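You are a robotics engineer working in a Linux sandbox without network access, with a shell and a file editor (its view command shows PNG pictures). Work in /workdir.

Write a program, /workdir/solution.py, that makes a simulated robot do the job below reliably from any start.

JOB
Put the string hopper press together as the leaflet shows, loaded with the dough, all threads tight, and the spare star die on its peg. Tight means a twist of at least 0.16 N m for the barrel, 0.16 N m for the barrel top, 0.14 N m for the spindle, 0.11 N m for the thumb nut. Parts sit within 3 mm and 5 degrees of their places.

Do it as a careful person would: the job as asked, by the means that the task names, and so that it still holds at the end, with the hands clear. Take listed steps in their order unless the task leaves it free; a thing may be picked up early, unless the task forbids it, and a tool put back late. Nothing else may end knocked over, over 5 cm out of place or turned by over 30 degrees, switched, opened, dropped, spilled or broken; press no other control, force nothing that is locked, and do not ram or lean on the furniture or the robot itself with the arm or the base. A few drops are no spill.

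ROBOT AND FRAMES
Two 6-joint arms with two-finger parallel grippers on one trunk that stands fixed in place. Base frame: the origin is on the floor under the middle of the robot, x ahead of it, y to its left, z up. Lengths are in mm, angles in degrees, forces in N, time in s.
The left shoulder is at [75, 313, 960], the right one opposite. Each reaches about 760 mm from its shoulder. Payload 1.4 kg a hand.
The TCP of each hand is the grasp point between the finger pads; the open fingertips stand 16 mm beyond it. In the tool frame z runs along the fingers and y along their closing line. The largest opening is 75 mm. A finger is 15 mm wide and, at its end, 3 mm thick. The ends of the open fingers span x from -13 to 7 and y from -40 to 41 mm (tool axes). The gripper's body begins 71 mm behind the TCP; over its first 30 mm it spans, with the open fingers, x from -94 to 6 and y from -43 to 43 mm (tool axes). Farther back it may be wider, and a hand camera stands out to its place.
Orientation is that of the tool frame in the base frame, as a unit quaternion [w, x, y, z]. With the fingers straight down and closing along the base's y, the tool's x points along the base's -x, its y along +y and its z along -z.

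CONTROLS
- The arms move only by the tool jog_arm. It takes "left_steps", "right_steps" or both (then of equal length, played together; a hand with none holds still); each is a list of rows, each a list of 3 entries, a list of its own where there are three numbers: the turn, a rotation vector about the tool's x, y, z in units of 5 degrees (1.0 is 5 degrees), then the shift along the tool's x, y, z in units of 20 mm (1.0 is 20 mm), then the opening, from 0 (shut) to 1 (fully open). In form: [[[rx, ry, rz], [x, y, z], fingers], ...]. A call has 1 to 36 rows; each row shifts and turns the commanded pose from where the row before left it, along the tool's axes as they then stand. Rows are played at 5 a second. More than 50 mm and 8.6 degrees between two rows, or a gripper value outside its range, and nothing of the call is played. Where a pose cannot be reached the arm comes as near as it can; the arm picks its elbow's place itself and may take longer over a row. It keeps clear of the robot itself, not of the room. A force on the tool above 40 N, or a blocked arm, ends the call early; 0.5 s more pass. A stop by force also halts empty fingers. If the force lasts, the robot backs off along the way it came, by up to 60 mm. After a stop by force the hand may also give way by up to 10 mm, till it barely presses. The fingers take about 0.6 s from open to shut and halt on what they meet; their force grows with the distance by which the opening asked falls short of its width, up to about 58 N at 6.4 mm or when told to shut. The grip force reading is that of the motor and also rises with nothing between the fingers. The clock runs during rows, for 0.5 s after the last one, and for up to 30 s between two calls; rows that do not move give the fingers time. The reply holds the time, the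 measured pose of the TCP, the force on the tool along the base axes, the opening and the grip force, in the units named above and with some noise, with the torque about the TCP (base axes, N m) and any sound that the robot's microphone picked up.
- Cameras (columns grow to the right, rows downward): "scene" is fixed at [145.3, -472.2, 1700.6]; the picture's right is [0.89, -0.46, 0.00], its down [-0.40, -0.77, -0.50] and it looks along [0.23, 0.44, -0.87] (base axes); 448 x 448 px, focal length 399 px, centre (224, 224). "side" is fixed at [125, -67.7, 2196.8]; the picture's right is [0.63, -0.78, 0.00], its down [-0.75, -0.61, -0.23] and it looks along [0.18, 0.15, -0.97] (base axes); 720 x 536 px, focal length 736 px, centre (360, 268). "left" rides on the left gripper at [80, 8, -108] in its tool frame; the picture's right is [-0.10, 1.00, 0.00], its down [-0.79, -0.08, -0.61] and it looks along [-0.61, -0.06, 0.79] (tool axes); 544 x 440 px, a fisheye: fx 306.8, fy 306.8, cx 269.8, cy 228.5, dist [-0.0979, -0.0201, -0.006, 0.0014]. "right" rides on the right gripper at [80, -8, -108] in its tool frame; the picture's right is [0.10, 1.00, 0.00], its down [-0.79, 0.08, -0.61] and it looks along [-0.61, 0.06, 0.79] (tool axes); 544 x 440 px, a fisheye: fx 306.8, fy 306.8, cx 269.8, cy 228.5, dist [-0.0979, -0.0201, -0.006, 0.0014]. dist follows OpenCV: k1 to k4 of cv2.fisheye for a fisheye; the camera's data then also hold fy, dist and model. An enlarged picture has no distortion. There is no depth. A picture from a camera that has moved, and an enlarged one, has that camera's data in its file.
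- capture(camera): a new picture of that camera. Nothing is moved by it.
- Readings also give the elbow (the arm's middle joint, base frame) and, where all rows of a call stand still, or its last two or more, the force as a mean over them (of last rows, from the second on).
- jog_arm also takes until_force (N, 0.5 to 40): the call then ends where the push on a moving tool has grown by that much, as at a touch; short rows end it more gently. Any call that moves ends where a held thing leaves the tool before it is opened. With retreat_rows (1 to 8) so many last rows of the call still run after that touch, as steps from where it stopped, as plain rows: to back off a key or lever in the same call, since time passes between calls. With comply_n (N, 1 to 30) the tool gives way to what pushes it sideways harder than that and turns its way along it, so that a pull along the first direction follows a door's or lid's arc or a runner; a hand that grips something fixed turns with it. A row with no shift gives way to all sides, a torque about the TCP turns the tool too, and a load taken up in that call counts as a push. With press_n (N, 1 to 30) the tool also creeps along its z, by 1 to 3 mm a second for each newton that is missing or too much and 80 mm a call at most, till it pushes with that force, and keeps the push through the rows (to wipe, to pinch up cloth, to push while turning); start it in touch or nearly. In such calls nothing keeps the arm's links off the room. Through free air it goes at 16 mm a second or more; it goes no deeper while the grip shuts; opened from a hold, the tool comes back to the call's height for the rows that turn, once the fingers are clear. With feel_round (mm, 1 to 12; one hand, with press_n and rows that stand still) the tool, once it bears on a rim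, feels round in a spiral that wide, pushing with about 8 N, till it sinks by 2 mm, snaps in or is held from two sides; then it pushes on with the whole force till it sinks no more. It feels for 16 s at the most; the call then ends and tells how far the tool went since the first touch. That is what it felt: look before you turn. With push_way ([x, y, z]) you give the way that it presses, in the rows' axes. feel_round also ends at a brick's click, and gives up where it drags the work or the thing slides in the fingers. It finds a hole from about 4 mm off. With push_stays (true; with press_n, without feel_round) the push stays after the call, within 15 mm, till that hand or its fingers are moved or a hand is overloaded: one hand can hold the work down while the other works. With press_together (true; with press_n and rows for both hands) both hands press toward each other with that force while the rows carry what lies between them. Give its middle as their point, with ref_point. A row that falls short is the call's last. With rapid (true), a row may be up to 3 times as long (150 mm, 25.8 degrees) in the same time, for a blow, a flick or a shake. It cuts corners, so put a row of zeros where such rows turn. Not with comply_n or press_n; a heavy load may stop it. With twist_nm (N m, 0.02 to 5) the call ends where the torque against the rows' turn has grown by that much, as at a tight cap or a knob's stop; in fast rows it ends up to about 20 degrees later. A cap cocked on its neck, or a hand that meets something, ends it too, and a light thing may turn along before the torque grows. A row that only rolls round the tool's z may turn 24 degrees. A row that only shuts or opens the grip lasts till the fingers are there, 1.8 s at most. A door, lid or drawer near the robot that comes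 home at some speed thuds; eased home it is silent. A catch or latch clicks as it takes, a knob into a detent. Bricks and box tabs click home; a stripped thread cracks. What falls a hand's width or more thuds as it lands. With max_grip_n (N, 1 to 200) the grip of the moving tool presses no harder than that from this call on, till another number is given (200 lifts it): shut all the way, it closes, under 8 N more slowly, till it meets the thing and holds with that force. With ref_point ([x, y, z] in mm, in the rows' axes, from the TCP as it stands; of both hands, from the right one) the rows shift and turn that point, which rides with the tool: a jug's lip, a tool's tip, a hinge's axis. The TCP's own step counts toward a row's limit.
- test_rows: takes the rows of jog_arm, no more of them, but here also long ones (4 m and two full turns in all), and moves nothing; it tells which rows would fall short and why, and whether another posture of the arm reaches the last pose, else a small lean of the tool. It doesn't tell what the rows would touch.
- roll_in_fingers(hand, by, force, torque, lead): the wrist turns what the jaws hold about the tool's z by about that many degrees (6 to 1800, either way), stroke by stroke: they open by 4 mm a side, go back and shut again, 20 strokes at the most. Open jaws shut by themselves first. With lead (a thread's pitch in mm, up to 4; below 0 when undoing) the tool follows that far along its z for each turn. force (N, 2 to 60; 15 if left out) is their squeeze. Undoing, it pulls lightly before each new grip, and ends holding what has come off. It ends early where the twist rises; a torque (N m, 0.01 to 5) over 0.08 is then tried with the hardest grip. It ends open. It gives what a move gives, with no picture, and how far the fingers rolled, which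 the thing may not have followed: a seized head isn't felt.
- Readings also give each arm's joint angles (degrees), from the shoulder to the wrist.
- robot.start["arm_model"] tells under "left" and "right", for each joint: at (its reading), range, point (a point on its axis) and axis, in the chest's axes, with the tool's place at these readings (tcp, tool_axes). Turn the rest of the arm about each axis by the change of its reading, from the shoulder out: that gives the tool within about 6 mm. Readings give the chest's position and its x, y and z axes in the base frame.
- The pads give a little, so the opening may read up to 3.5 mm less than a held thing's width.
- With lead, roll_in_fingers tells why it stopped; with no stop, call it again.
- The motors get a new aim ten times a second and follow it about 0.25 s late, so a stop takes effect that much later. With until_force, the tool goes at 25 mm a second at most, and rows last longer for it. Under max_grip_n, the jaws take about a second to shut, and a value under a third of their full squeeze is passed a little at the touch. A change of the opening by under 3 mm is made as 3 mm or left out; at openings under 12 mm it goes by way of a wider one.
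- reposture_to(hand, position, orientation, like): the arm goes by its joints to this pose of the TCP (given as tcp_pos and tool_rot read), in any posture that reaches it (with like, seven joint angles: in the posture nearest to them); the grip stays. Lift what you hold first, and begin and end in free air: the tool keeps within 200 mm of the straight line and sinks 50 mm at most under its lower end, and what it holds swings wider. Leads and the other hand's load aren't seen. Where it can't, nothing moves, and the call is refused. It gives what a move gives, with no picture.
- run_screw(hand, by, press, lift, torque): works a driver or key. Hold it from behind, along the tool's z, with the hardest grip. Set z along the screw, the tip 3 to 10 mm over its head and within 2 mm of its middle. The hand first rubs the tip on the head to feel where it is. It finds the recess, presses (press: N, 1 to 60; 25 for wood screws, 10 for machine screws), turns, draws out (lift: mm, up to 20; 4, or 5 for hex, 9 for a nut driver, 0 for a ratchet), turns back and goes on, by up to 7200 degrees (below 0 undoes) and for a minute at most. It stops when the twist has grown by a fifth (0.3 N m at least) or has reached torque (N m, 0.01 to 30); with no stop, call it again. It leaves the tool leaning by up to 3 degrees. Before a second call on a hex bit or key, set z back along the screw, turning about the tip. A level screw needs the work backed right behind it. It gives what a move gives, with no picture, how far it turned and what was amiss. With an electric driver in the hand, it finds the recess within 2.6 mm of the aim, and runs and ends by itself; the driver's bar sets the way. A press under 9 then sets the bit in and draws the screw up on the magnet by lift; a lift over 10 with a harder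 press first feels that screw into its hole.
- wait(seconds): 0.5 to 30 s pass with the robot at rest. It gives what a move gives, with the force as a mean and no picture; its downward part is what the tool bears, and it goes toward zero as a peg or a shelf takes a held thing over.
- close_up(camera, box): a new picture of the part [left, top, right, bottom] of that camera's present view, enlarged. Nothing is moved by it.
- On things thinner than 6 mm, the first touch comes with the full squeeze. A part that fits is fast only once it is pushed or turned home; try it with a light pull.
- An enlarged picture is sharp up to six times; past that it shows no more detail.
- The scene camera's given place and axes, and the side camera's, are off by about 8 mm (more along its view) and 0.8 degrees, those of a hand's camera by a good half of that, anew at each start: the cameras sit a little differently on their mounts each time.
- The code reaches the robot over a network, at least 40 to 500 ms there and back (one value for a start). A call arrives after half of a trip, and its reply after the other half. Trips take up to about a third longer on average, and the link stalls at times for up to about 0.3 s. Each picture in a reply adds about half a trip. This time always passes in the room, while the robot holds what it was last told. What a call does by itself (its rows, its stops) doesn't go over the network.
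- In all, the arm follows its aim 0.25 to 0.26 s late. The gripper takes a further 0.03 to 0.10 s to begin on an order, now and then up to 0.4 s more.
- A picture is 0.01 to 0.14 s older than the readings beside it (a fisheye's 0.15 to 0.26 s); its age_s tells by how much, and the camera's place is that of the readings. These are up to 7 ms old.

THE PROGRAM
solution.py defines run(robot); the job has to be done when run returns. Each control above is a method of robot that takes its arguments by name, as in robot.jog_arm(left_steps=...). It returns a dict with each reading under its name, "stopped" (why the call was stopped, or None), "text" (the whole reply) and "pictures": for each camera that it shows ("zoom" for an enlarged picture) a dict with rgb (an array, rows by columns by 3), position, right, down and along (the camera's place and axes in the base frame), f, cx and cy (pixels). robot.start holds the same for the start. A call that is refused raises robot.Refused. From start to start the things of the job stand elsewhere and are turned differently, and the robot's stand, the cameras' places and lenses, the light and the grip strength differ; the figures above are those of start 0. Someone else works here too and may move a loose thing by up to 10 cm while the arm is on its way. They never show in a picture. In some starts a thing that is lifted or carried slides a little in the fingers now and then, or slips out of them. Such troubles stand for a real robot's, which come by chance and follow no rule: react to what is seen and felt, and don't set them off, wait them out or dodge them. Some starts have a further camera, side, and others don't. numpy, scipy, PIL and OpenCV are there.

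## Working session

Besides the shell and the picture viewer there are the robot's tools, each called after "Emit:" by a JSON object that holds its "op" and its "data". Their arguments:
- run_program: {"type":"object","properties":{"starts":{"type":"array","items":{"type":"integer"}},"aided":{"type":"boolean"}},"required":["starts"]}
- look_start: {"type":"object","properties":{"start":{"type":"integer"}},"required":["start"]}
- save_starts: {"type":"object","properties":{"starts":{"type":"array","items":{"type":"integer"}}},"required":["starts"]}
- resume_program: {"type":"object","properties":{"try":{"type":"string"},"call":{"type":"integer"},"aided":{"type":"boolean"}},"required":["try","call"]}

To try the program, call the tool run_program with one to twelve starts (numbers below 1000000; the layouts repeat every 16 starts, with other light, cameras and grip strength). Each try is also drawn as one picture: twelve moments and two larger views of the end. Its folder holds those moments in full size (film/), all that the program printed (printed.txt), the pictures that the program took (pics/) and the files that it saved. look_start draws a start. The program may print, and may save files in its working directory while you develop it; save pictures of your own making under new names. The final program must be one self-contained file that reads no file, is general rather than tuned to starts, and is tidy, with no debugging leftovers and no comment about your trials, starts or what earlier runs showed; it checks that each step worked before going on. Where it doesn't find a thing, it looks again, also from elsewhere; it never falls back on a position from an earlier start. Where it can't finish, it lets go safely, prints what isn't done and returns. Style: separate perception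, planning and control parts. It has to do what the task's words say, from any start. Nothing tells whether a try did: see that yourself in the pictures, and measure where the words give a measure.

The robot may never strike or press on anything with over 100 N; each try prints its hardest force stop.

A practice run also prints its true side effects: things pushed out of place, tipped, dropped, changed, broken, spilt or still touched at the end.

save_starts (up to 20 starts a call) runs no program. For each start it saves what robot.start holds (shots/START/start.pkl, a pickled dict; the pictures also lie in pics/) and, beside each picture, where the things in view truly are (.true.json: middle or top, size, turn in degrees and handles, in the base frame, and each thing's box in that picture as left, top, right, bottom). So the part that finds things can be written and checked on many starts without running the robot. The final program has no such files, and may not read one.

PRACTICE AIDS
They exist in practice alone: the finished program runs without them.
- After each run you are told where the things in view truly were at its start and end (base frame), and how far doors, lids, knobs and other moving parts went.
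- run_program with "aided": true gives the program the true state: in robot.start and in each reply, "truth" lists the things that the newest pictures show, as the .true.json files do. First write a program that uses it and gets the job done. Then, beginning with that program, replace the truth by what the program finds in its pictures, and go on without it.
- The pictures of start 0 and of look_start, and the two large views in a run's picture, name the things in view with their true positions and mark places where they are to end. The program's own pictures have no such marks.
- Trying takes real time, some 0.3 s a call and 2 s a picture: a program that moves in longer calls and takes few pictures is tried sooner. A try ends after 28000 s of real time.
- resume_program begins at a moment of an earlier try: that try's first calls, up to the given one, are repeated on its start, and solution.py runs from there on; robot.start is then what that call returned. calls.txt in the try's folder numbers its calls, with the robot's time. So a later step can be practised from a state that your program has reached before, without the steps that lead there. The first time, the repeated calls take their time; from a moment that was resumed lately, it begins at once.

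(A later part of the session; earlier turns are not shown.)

View /workdir/dev/m.png

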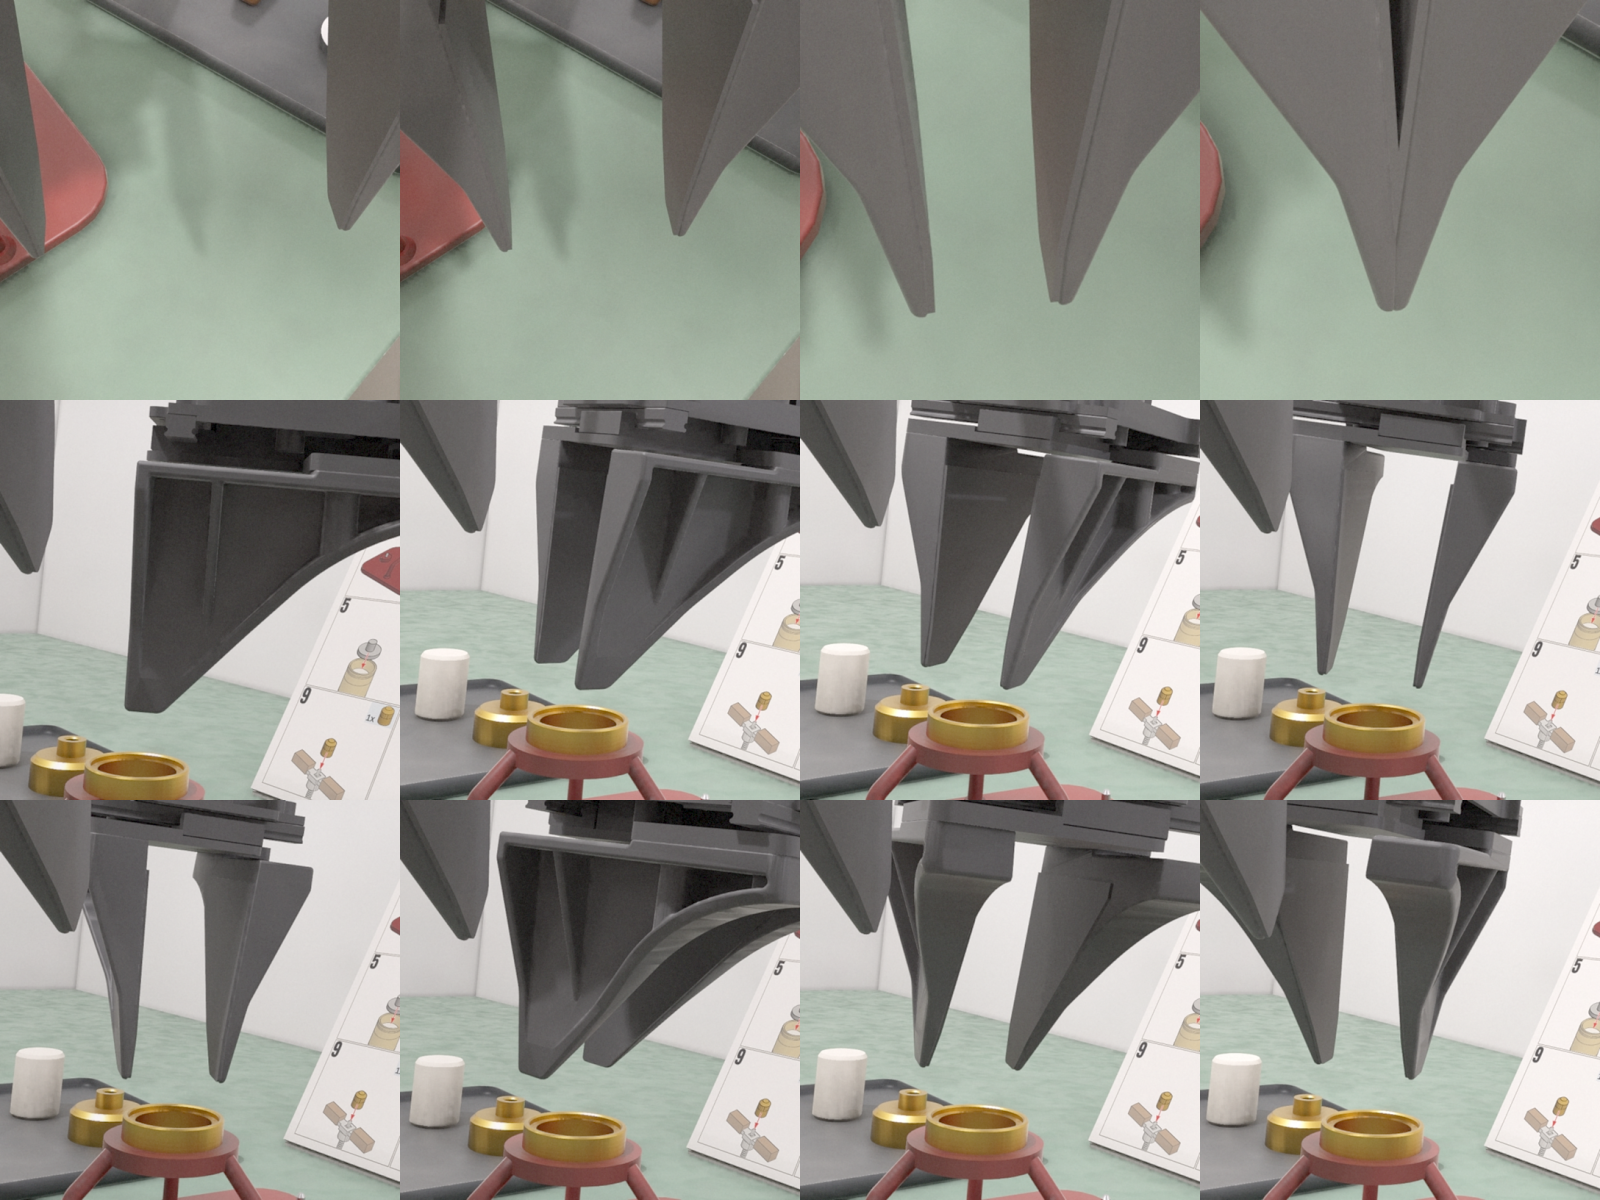

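```bash
cd /workdir && ls && ls src dev && wc -l src/* dev/*.py
```

```text
dev
pics
runs
shots
solution.py
src
start0
dev:
core.py
e1.py
e2.py
e3.py
e4.py
e5.py
e6.py
e7.py
k1.pkl
k1.py
k2.py
kin0.py
leaf.png
leaf.py
lib0.py
m.png
m2.png
m_scene.png
m_side.png
meas.py
mont.py
s1.py
s2.py
shapefit.py

src:
00_head.py
10_geometry.py
20_models.py
30_fit.py
40_kin.py
    6 src/00_head.py
  218 src/10_geometry.py
   32 src/20_models.py
  259 src/30_fit.py
   55 src/40_kin.py
   14 dev/core.py
   17 dev/e1.py
   27 dev/e2.py
   18 dev/e3.py
   31 dev/e4.py
   11 dev/e5.py
   30 dev/e6.py
   17 dev/e7.py
   26 dev/k1.py
   33 dev/k2.py
   33 dev/kin0.py
   24 dev/leaf.py
   48 dev/lib0.py
   16 dev/meas.py
   15 dev/mont.py
   23 dev/s1.py
   51 dev/s2.py
   35 dev/shapefit.py
 1039 total
```

```bash
cd /workdir && cat src/00_head.py src/10_geometry.py src/20_models.py
```

```text
"""Puts the string hopper press together as its leaflet shows."""

import cv2
import numpy as np
from scipy.spatial import ConvexHull
from scipy.spatial.transform import Rotation


# ======================================================================
# Geometry
# ======================================================================

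UP = np.array([0.0, 0.0, 1.0])


def unit(v):
    v = np.asarray(v, float)
    return v / np.maximum(np.linalg.norm(v, axis=-1, keepdims=True), 1e-12)


def norm(v):
    return float(np.linalg.norm(v))


def wrap(angle, period=360.0):
    return (angle + period / 2) % period - period / 2


def rotation(vector):
    """Rotation matrix of a rotation vector in degrees."""
    return cv2.Rodrigues(np.radians(np.asarray(vector, float)))[0]


def rotation_vector(matrix):
    return Rotation.from_matrix(matrix[:3, :3]).as_rotvec(degrees=True)


def pose(position=(0, 0, 0), turn=(0, 0, 0)):
    """4 x 4 pose from a position and a rotation matrix or vector."""
    turn = np.asarray(turn, float)
    result = np.eye(4)
    result[:3, :3] = turn if turn.ndim == 2 else rotation(turn)
    result[:3, 3] = position
    return result


def upright(x, y, z, yaw=0.0):
    return pose((x, y, z), (0, 0, yaw))


def inverse(frame):
    return pose(-frame[:3, :3].T @ frame[:3, 3], frame[:3, :3].T)


def apply(frame, points):
    return np.asarray(points, float) @ frame[:3, :3].T + frame[:3, 3]


def shifted(frame, shift):
    return pose(frame[:3, 3] + shift, frame[:3, :3])


def turned(frame, turn, pivot):
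    """The frame turned by a rotation vector (base axes) about a point."""
    matrix = rotation(turn)
    return pose(pivot + matrix @ (frame[:3, 3] - pivot), matrix @ frame[:3, :3])


def nudged(frame, twist):
    """The frame shifted by twist[:3] and turned by twist[3:] about its origin."""
    return pose(frame[:3, 3] + twist[:3], rotation(twist[3:]) @ frame[:3, :3])


def difference(frame, reference):
    """The twist for which nudged(reference, twist) is the frame."""
    return np.r_[frame[:3, 3] - reference[:3, 3],
                 rotation_vector(frame[:3, :3] @ reference[:3, :3].T)]


def yaw_of(frame):
    return np.degrees(np.arctan2(frame[1, 0], frame[0, 0]))


def lean_of(frame):
    """Rotation vector that takes the vertical to the frame's z axis."""
    axis = np.cross(UP, frame[:3, 2])
    return unit(axis) * np.degrees(np.arctan2(norm(axis), frame[2, 2]))


def heading(angle):
    return np.array([np.cos(np.radians(angle)), np.sin(np.radians(angle)), 0.0])


def bearing(vector):
    return np.degrees(np.arctan2(vector[1], vector[0]))


def spaced(length, step):
    count = max(1, int(round(length / step)))
    return (np.arange(count) + 0.5) / count


class Turned:
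    """A solid of revolution; its profile (r, z) runs counter-clockwise round the material."""

    def __init__(self, profile, frame=None, plain=()):
        self.profile = np.array(profile, float)
        self.frame = np.eye(4) if frame is None else frame
        self.back = inverse(self.frame)
        self.rims = [p for i, p in enumerate(self.profile) if p[0] > 0 and i not in plain]
        self.walls = [(a, b) for a, b in zip(self.profile, np.roll(self.profile, -1, 0))
                      if a[0] + b[0] > 0]

    def edges(self, eye, step):
        """Points and tangents of the rims and of the outline as seen from the eye."""
        eye = apply(self.back, eye)
        points, tangents = [np.zeros((0, 3))], [np.zeros((0, 3))]
        for r, z in self.rims:
            angle = 2 * np.pi * spaced(2 * np.pi * r, min(step, r))
            cos, sin = np.cos(angle), np.sin(angle)
            points.append(np.c_[r * cos, r * sin, np.full_like(cos, z)])
            tangents.append(np.c_[-sin, cos, 0 * cos])
        for (r0, z0), (r1, z1) in self.walls:
            if z1 - z0 < step:
                continue
            cosine = (r0 + (r0 - r1) * (z0 - eye[2]) / (z1 - z0)) / max(norm(eye[:2]), 1e-6)
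            for side in (-1, 1) if abs(cosine) < 1 else ():
                out = heading(bearing(eye) + side * np.degrees(np.arccos(cosine)))
                a, b = out * r0 + UP * z0, out * r1 + UP * z1
                points.append(a + np.outer(spaced(norm(b - a), step), b - a))
                tangents.append(np.tile(unit(b - a), (len(points[-1]), 1)))
        return apply(self.frame, np.vstack(points)), np.vstack(tangents) @ self.frame[:3, :3].T

    def hides(self, points, eye):
        """Which of the points have this solid between them and the eye."""
        p = apply(self.back, points)
        sight = apply(self.back, eye) - p
        reach = np.linalg.norm(sight, axis=1)
        d = sight / reach[:, None]
        d[np.abs(d[:, 2]) < 1e-9, 2] = 1e-9
        hidden = np.zeros(len(p), bool)
        for (r0, z0), (r1, z1) in self.walls:
            if abs(z1 - z0) < 1e-6:
                t = (z0 - p[:, 2]) / d[:, 2]
                r = np.hypot(p[:, 0] + t * d[:, 0], p[:, 1] + t * d[:, 1])
                hidden |= (t > 0.3) & (t < reach) & (r > min(r0, r1)) & (r < max(r0, r1) - 0.01)
                continue
            slope = (r1 - r0) / (z1 - z0)
            r = r0 - 0.02 * np.sign(z1 - z0) + slope * (p[:, 2] - z0)
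            a = d[:, 0] ** 2 + d[:, 1] ** 2 - (slope * d[:, 2]) ** 2 + 1e-12
            b = p[:, 0] * d[:, 0] + p[:, 1] * d[:, 1] - r * slope * d[:, 2]
            square = b * b - a * (p[:, 0] ** 2 + p[:, 1] ** 2 - r * r)
            for sign in (-1, 1):
                t = (-b + sign * np.sqrt(np.maximum(square, 0))) / a
                z = p[:, 2] + t * d[:, 2]
                hidden |= ((square > 0) & (t > 0.3) & (t < reach)
                           & (z > min(z0, z1)) & (z < max(z0, z1)))
        return hidden


class Block:
    """The convex hull of some corners. Its edges are its outline and its sharp creases."""

    def __init__(self, corners, crease=40.0):
        self.corners = np.array(corners, float)
        hull = ConvexHull(self.corners)
        self.planes = hull.equations
        pairs = [(f, g, np.delete(hull.simplices[f], k))
                 for f, row in enumerate(hull.neighbors) for k, g in enumerate(row) if g > f]
        self.faces = np.array([pair[:2] for pair in pairs])
        self.ends = self.corners[np.array([pair[2] for pair in pairs])]
        normals = self.planes[self.faces, :3]
        self.sharp = (normals[:, 0] * normals[:, 1]).sum(1) < np.cos(np.radians(crease))

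    def edges(self, eye, step):
        facing = (self.planes @ np.r_[eye, 1] > 0)[self.faces].sum(1)
        points, tangents = [np.zeros((0, 3))], [np.zeros((0, 3))]
        for a, b in self.ends[(facing == 1) | ((facing == 2) & self.sharp)]:
            if norm(b - a) > 0.4 * step:
                points.append(a + np.outer(spaced(norm(b - a), step), b - a))
                tangents.append(np.tile(unit(b - a), (len(points[-1]), 1)))
        return np.vstack(points), np.vstack(tangents)

    def hides(self, points, eye, margin=-0.05):
        start = points @ self.planes[:, :3].T + self.planes[:, 3] - margin
        rate = self.planes @ np.r_[eye, 1] - margin - start
        t = -start / np.where(np.abs(rate) < 1e-9, 1e-9, rate)
        enter = np.where(rate < 0, t, 0).max(1)
        leave = np.where(rate >= 0, t, 1).min(1)
        return enter < leave


class Lines:
    """Edges that belong to no solid of their own: a closed line through some corners."""

    def __init__(self, corners):
        self.corners = np.array(corners, float)

    def edges(self, eye, step):
        pairs = list(zip(self.corners, np.roll(self.corners, -1, 0)))
        points = [a + np.outer(spaced(norm(b - a), step), b - a) for a, b in pairs]
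        tangents = [np.tile(unit(b - a), (len(p), 1)) for (a, b), p in zip(pairs, points)]
        return np.vstack(points), np.vstack(tangents)

    def hides(self, points, eye):
        return np.zeros(len(points), bool)


def rod(a, b, radius):
    a, b = np.array(a, float), np.array(b, float)
    z = unit(b - a)
    x = unit(np.cross(z, [0.3, 1.0, 0.1]))
    profile = [(0, 0), (radius, 0), (radius, norm(b - a)), (0, norm(b - a))]
    return Turned(profile, pose(a, np.c_[x, np.cross(z, x), z]), plain=(1, 2))


def slab(x, y, z, length, width, radius, pieces=6):
    """Corners of a level rectangle with rounded corners."""
    corners = []
    for quarter, (sx, sy) in enumerate(((1, 1), (-1, 1), (-1, -1), (1, -1))):
        centre = np.array([x + sx * (length / 2 - radius), y + sy * (width / 2 - radius), z])
        angles = np.linspace(0, 90, pieces + 1) if radius else [0]
        corners += [centre + radius * heading(90 * quarter + a) for a in angles]
    return corners


# ======================================================================
# The kit: each part in its own frame, z up from its underside (mm)
# ======================================================================

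PIXEL_MIDDLE = 0.5
FIELD_ANGLE = 1.25
EDGE_CONTRAST = 12.0
FAINTEST_EDGE = 0.2
EDGE_NOISE = 1.2

PLATE = (-25.0, 183.6, 135.6, 30.0)     # middle along x, length, width, corner radius
PEG_X = -89.1


def stand_shapes():
    x, length, width, corner = PLATE
    levels = ((2.0, 1.4), (3.4, 0.0), (10.3, 0.0), (11.7, 1.4))
    plate = [c for z, cut in levels
             for c in slab(x, 0, z, length - 2 * cut, width - 2 * cut, corner - cut)]
    shapes = [
        Block(plate, crease=60),
        Turned([(20.4, 61), (36.03, 61), (36.03, 70), (27.02, 70), (27.02, 81.15), (26.4, 82),
                (24.8, 82), (24.1, 81.3), (24.1, 79), (20.4, 79), (20.4, 70)], plain=(5, 7)),
        Turned([(0, 11.7), (13, 11.7), (13, 19.8), (2.7, 19.8), (2.7, 27.8), (1.45, 29.9),
                (0, 29.9)], pose((PEG_X, 0, 0)))]
    for out in map(heading, (0, 120, 240)):
        shapes += [rod(out * 55.85 + UP * 18, out * 54.4 + UP * 38, 4.2),
                   rod(out * 52.6 + UP * 46, out * 38.7 + UP * 60, 4.2),
                   Turned([(0, 11.7), (7.9, 11.7), (5.95, 16.7), (0, 16.7)], pose(out * 56.1))]
    return shapes
```

```bash
cd /workdir && cat src/30_fit.py src/40_kin.py
```

```text
# ======================================================================
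# Perception: pictures, and fitting models to their edges
# ======================================================================

class Body:
    """Something rigid whose pose is estimated: a part, or a hand with its camera."""

    def __init__(self, shapes, frame, spread=None):
        self.shapes = shapes
        self.pose = frame.copy()
        self.spread = spread
        self.prior = frame.copy()

    def expect(self, frame, spread):
        """Sets the pose believed before a fit, with its spread (mm and degrees; None: known)."""
        self.pose, self.prior, self.spread = frame.copy(), frame.copy(), spread
        return self

    @property
    def position(self):
        return self.pose[:3, 3]


class View:
    """A picture from a camera that rides on a body."""

    def __init__(self, picture, carrier=None, mount=None):
        self.rgb = picture["rgb"]
        self.height, self.width = self.rgb.shape[:2]
        self.f = float(picture["f"])
        self.centre = np.array([picture["cx"], picture["cy"]], float) - PIXEL_MIDDLE
        self.dist = np.array(picture["dist"], float) if "dist" in picture else None
        self.carrier = carrier or Body([], camera_pose(picture))
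        self.mount = np.eye(4) if mount is None else mount
        self.smoothed = {}

    @property
    def pose(self):
        return self.carrier.pose @ self.mount

    @property
    def eye(self):
        return self.pose[:3, 3]

    def bend(self, angle):
        k1, k2, k3, k4 = self.dist
        square = angle * angle
        return angle * (1 + square * (k1 + square * (k2 + square * (k3 + square * k4))))

    def project(self, points):
        """Pixels of points in the base frame; far outside the picture for those not in sight."""
        local = apply(inverse(self.pose), np.atleast_2d(points))
        radial = np.maximum(np.hypot(local[:, 0], local[:, 1]), 1e-9)
        angle = np.arctan2(radial, local[:, 2])
        limited = np.minimum(angle, FIELD_ANGLE)
        spread = np.tan(limited) if self.dist is None else self.bend(limited)
        spread = np.where(angle > FIELD_ANGLE, 20.0, spread)
        return self.centre + local[:, :2] * (self.f * spread / radial)[:, None]

    def rays(self, pixels):
        flat = (np.atleast_2d(pixels) - self.centre) / self.f
        if self.dist is not None:
            radial = np.maximum(np.linalg.norm(flat, axis=1), 1e-9)
            angles = np.linspace(0, FIELD_ANGLE, 200)
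            flat = flat * (np.tan(np.interp(radial, self.bend(angles), angles)) / radial)[:, None]
        return unit(np.c_[flat, np.ones(len(flat))]) @ self.pose[:3, :3].T

    def on_level(self, pixels, z):
        """Where the sight lines through these pixels meet the height z."""
        rays = self.rays(pixels)
        return self.eye + rays * ((z - self.eye[2]) / np.minimum(rays[:, 2], -1e-6))[:, None]

    def inside(self, pixels, margin=2):
        return ((pixels >= margin) & (pixels <= (self.width - 1 - margin,
                                                 self.height - 1 - margin))).all(-1)

    def scale(self, point):
        """Pixels for a millimetre at this point."""
        return self.f / norm(point - self.eye)

    def sample(self, pixels, blur=0.8):
        """Colours at these pixels, with the dark tones stretched."""
        if blur not in self.smoothed:
            tones = 100 * np.log(self.rgb.astype(np.float32) + 60)
            self.smoothed[blur] = cv2.GaussianBlur(tones, (0, 0), blur)
        return pick_pixels(self.smoothed[blur], pixels)


def camera_pose(picture):
    axes = np.array([picture["right"], picture["down"], picture["along"]], float).T
    return pose(picture["position"], Rotation.from_matrix(axes).as_matrix())


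def pick_pixels(image, pixels):
    flat = np.asarray(pixels, np.float32).reshape(-1, 2)
    padded = np.resize(flat, (-(-len(flat) // 512), 512, 2))
    values = cv2.remap(image, padded, None, cv2.INTER_LINEAR, borderMode=cv2.BORDER_REPLICATE)
    return values.reshape(padded.shape[0] * 512, -1)[:len(flat)].reshape(*pixels.shape[:-1], -1)


def hidden(points, eye, bodies):
    result = np.zeros(len(points), bool)
    for body in bodies:
        back = inverse(body.pose)
        local, local_eye = apply(back, points), apply(back, eye)
        for shape in body.shapes:
            if not result.all():
                result[~result] = shape.hides(local[~result], local_eye)
    return result


class Outline:
    """The edges of one body that one view should show."""

    def __init__(self, view, body, obstacles, spacing=5.0):
        self.view, self.body = view, body
        eye = apply(inverse(body.pose), view.eye)
        step = max(spacing / view.scale(body.position), 0.5)
        parts = [shape.edges(eye, step) for shape in body.shapes]
        self.points = np.vstack([part[0] for part in parts])
        self.tangents = np.vstack([part[1] for part in parts])
        self.keep(view.inside(self.place()[1], 4))
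        self.keep(~hidden(self.place()[0], view.eye, [body, *obstacles]))

    def keep(self, chosen):
        self.points, self.tangents = self.points[chosen], self.tangents[chosen]

    def __len__(self):
        return len(self.points)

    def place(self):
        """The edge points in the base frame, their pixels, and the edges' normals there."""
        points = apply(self.body.pose, self.points)
        pixels = self.view.project(points)
        ahead = self.view.project(points + 0.1 * self.tangents @ self.body.pose[:3, :3].T)
        along = unit(ahead - pixels)
        return points, pixels, np.c_[-along[:, 1], along[:, 0]]

    def contrast(self, pixels, normals, blur):
        """How strongly the picture changes across the edges at these pixels, from 0 to 1."""
        along = normals[..., ::-1] * (1, -1) * 1.5 * blur
        change = sum(self.view.sample(pixels + 0.7 * blur * normals + k * along, blur)
                     - self.view.sample(pixels - 0.7 * blur * normals + k * along, blur)
                     for k in (-1, 1))
        strength = np.linalg.norm(change, axis=-1) / 2
        return strength / (strength + EDGE_CONTRAST) * self.view.inside(pixels)

    def offsets(self, reach):
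        """For each point, the way along its normal to the likeliest edge, and its worth."""
        _, pixels, normals = self.place()
        blur = 0.8 if reach < 5 else 1.4 if reach < 10 else 2.4
        steps = np.arange(-np.ceil(reach / blur * 1.6), np.ceil(reach / blur * 1.6) + 1) * blur / 1.6
        strength = self.contrast(pixels[:, None] + steps[:, None] * normals[:, None],
                                 normals[:, None], blur)
        before, middle, after = strength[:, :-2], strength[:, 1:-1], strength[:, 2:]
        peak = (middle >= before) & (middle > after) & (middle > FAINTEST_EDGE)
        way = steps[1:-1] + (blur / 3.2) * (before - after) / np.minimum(
            before - 2 * middle + after, -1e-6)
        merit = np.where(peak, middle * np.exp(-2.0 * (steps[1:-1] / reach) ** 2), 0)
        rows, best = np.arange(len(pixels)), merit.argmax(1)
        return way[rows, best] * peak[rows, best], (middle * peak)[rows, best]

    def support(self, reach=2.0):
        """The share of the edge points that have an edge of the picture close by."""
        if len(self) < 5:
            return 0.0
        way, worth = self.offsets(max(reach, 2.0) + 1)
        return float(np.mean((worth > 0) & (np.abs(way) < reach)))

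    def best_shift(self, reach):
        """The shift in the picture, up to reach pixels, that suits the edges best."""
        _, pixels, normals = self.place()
        every = slice(None, None, max(1, len(pixels) // 150))
        shift, score = np.zeros(2), 0.0
        while len(pixels) > 4 and reach > 2:
            blur = 0.8 if reach < 12 else 1.4 if reach < 24 else 2.4
            line = np.arange(-np.ceil(reach / blur / 1.5), np.ceil(reach / blur / 1.5) + 1) * blur * 1.5
            grid = shift + np.stack(np.meshgrid(line, line), -1).reshape(-1, 2)
            scores = self.contrast(pixels[every] + grid[:, None], normals[None, every], blur).mean(1)
            shift, score = grid[scores.argmax()], scores.max()
            reach = 0 if blur == 0.8 else 2.5 * blur
        return shift, score


def twist_rates(points, gradient, origin):
    """How pixel offsets with this gradient change with a twist about the origin."""
    return np.c_[gradient, np.radians(np.cross(points - origin, gradient))]


def fit(sights, obstacles=(), reaches=(8, 5, 3, 2, 2)):
    """Moves the uncertain bodies and cameras till the models lie on the pictures' edges.

    sights are pairs of a view and a body that it shows. Returns their outlines.
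    """
    everything = list(dict.fromkeys([b for view, body in sights for b in (view.carrier, body)]))
    free = [body for body in everything if body.spread is not None]
    slot = {body: slice(6 * i, 6 * i + 6) for i, body in enumerate(free)}
    bodies = list(dict.fromkeys([*everything, *obstacles]))
    outlines = []
    for stage, reach in enumerate(reaches):
        if stage in (0, len(reaches) - 2):
            outlines = [Outline(view, body, [b for b in bodies if b is not body])
                        for view, body in sights]
        matches = []
        for outline in (o for o in outlines if len(o) > 4):
            _, pixels, normals = outline.place()
            way, worth = outline.offsets(reach)
            matches.append((outline, pixels + way[:, None] * normals, normals, worth))
        for _ in range(3):
            matrix, vector = np.zeros((6 * len(free),) * 2), np.zeros(6 * len(free))
            for body in free:
                weight = information(body.spread)
                matrix[slot[body], slot[body]] += weight
                vector[slot[body]] += weight @ difference(body.prior, body.pose)
            for outline, found, normals, worth in matches:
                view, body = outline.view, outline.body
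                points = apply(body.pose, outline.points)
                pixels = view.project(points)
                gradient = np.stack([((view.project(points + 0.05 * axis) - pixels) * normals).sum(1)
                                     for axis in np.eye(3)], 1) / 0.05
                miss = ((found - pixels) * normals).sum(1)
                rates = np.zeros((len(points), len(vector)))
                if body in slot:
                    rates[:, slot[body]] += twist_rates(points, gradient, body.position)
                if view.carrier in slot:
                    rates[:, slot[view.carrier]] -= twist_rates(points, gradient,
                                                                view.carrier.position)
                weight = worth / (1 + (3 * miss / reach) ** 2) ** 2 / max(EDGE_NOISE, reach / 2) ** 2
                matrix += rates.T @ (rates * weight[:, None])
                vector += rates.T @ (miss * weight)
            change = np.linalg.solve(matrix, vector)
            for body in free:
                body.pose = nudged(body.pose, change[slot[body]])
    covariance = np.linalg.inv(matrix)
    for body in free:
        body.covariance = covariance[slot[body], slot[body]]
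    return outlines


def information(spread):
    """The inverse covariance for six standard deviations or for a covariance matrix."""
    spread = np.asarray(spread, float)
    return np.linalg.inv(spread) if spread.ndim == 2 else np.diag(spread ** -2.0)


def slide_onto_edges(view, body, obstacles, reach, mover=None):
    """Shifts the body (or the camera's carrier) across the line of sight onto its edges."""
    outline = Outline(view, body, obstacles)
    if len(outline) < 5:
        return 0.0
    shift, score = outline.best_shift(reach)
    middle = outline.place()[0].mean(0)
    ray = view.rays(view.project(middle) + shift)[0]
    way = view.eye + ray * norm(middle - view.eye) - middle
    mover = mover or body
    mover.pose = shifted(mover.pose, way if mover is body else -way)
    return score


# ======================================================================
# Planning: the arms' kinematics
# ======================================================================

def tool_frame(position, yaw, tilt):
    """The fingers point down, tilted by so many degrees toward the bearing yaw."""
    return pose(position, rotation((0, 0, yaw)) @ rotation((0, 180 - tilt, 0)))


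class Chain:
    """One arm's joints."""

    def __init__(self, model, chest):
        self.used = [i for i, (low, high) in enumerate(model["range"]) if high > low]
        self.zero = np.array(model["at"], float)[self.used]
        self.low, self.high = np.array(model["range"], float)[self.used].T
        self.points = apply(chest, model["point"])[self.used]
        self.axes = unit(np.array(model["axis"], float)[self.used]) @ chest[:3, :3].T
        axes = Rotation.from_matrix(np.array(model["tool_axes"], float).T).as_matrix()
        self.tool = chest @ pose(model["tcp"], axes)
        self.base = self.points[0] * (1, 1, 0)

    def forward(self, joints):
        """The tool's pose, the twist of the tool for a degree of each joint, the joints' places."""
        frame, points, axes = np.eye(4), [], []
        for point, axis, change in zip(self.points, self.axes, joints - self.zero):
            points.append(apply(frame, point))
            axes.append(frame[:3, :3] @ axis)
            frame = frame @ turned(np.eye(4), axis * change, point)
        tool, points, axes = frame @ self.tool, np.array(points), np.array(axes)
        rates = np.c_[np.radians(np.cross(axes, tool[:3, 3] - points)), axes].T
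        return tool, rates, points

    def solve(self, target, joints=None, margin=0.0):
        """Joint angles for this pose of the tool, or None if it is out of reach."""
        if joints is None:
            side = np.sign(self.axes[0, 2])
            joints = np.array([side * bearing(target[:3, 3] - self.base), 35, 85, 50, 90, 0.0])
        weights = np.array([1, 1, 1, 4, 4, 4.0])
        for _ in range(30):
            tool, rates, _ = self.forward(joints)
            miss, rates = difference(target, tool) * weights, rates * weights[:, None]
            if norm(miss) < 0.02:
                return joints
            change = np.linalg.solve(rates.T @ rates + 0.02 * np.eye(6), rates.T @ miss)
            change *= min(1.0, 30 / max(np.abs(change).max(), 1e-9))
            low = self.low + margin
            low[2] = max(low[2], STRAIGHT_ELBOW + 2 * margin)
            joints = np.clip(joints + change, low, self.high - margin)
        return None


STRAIGHT_ELBOW = 20.0
```

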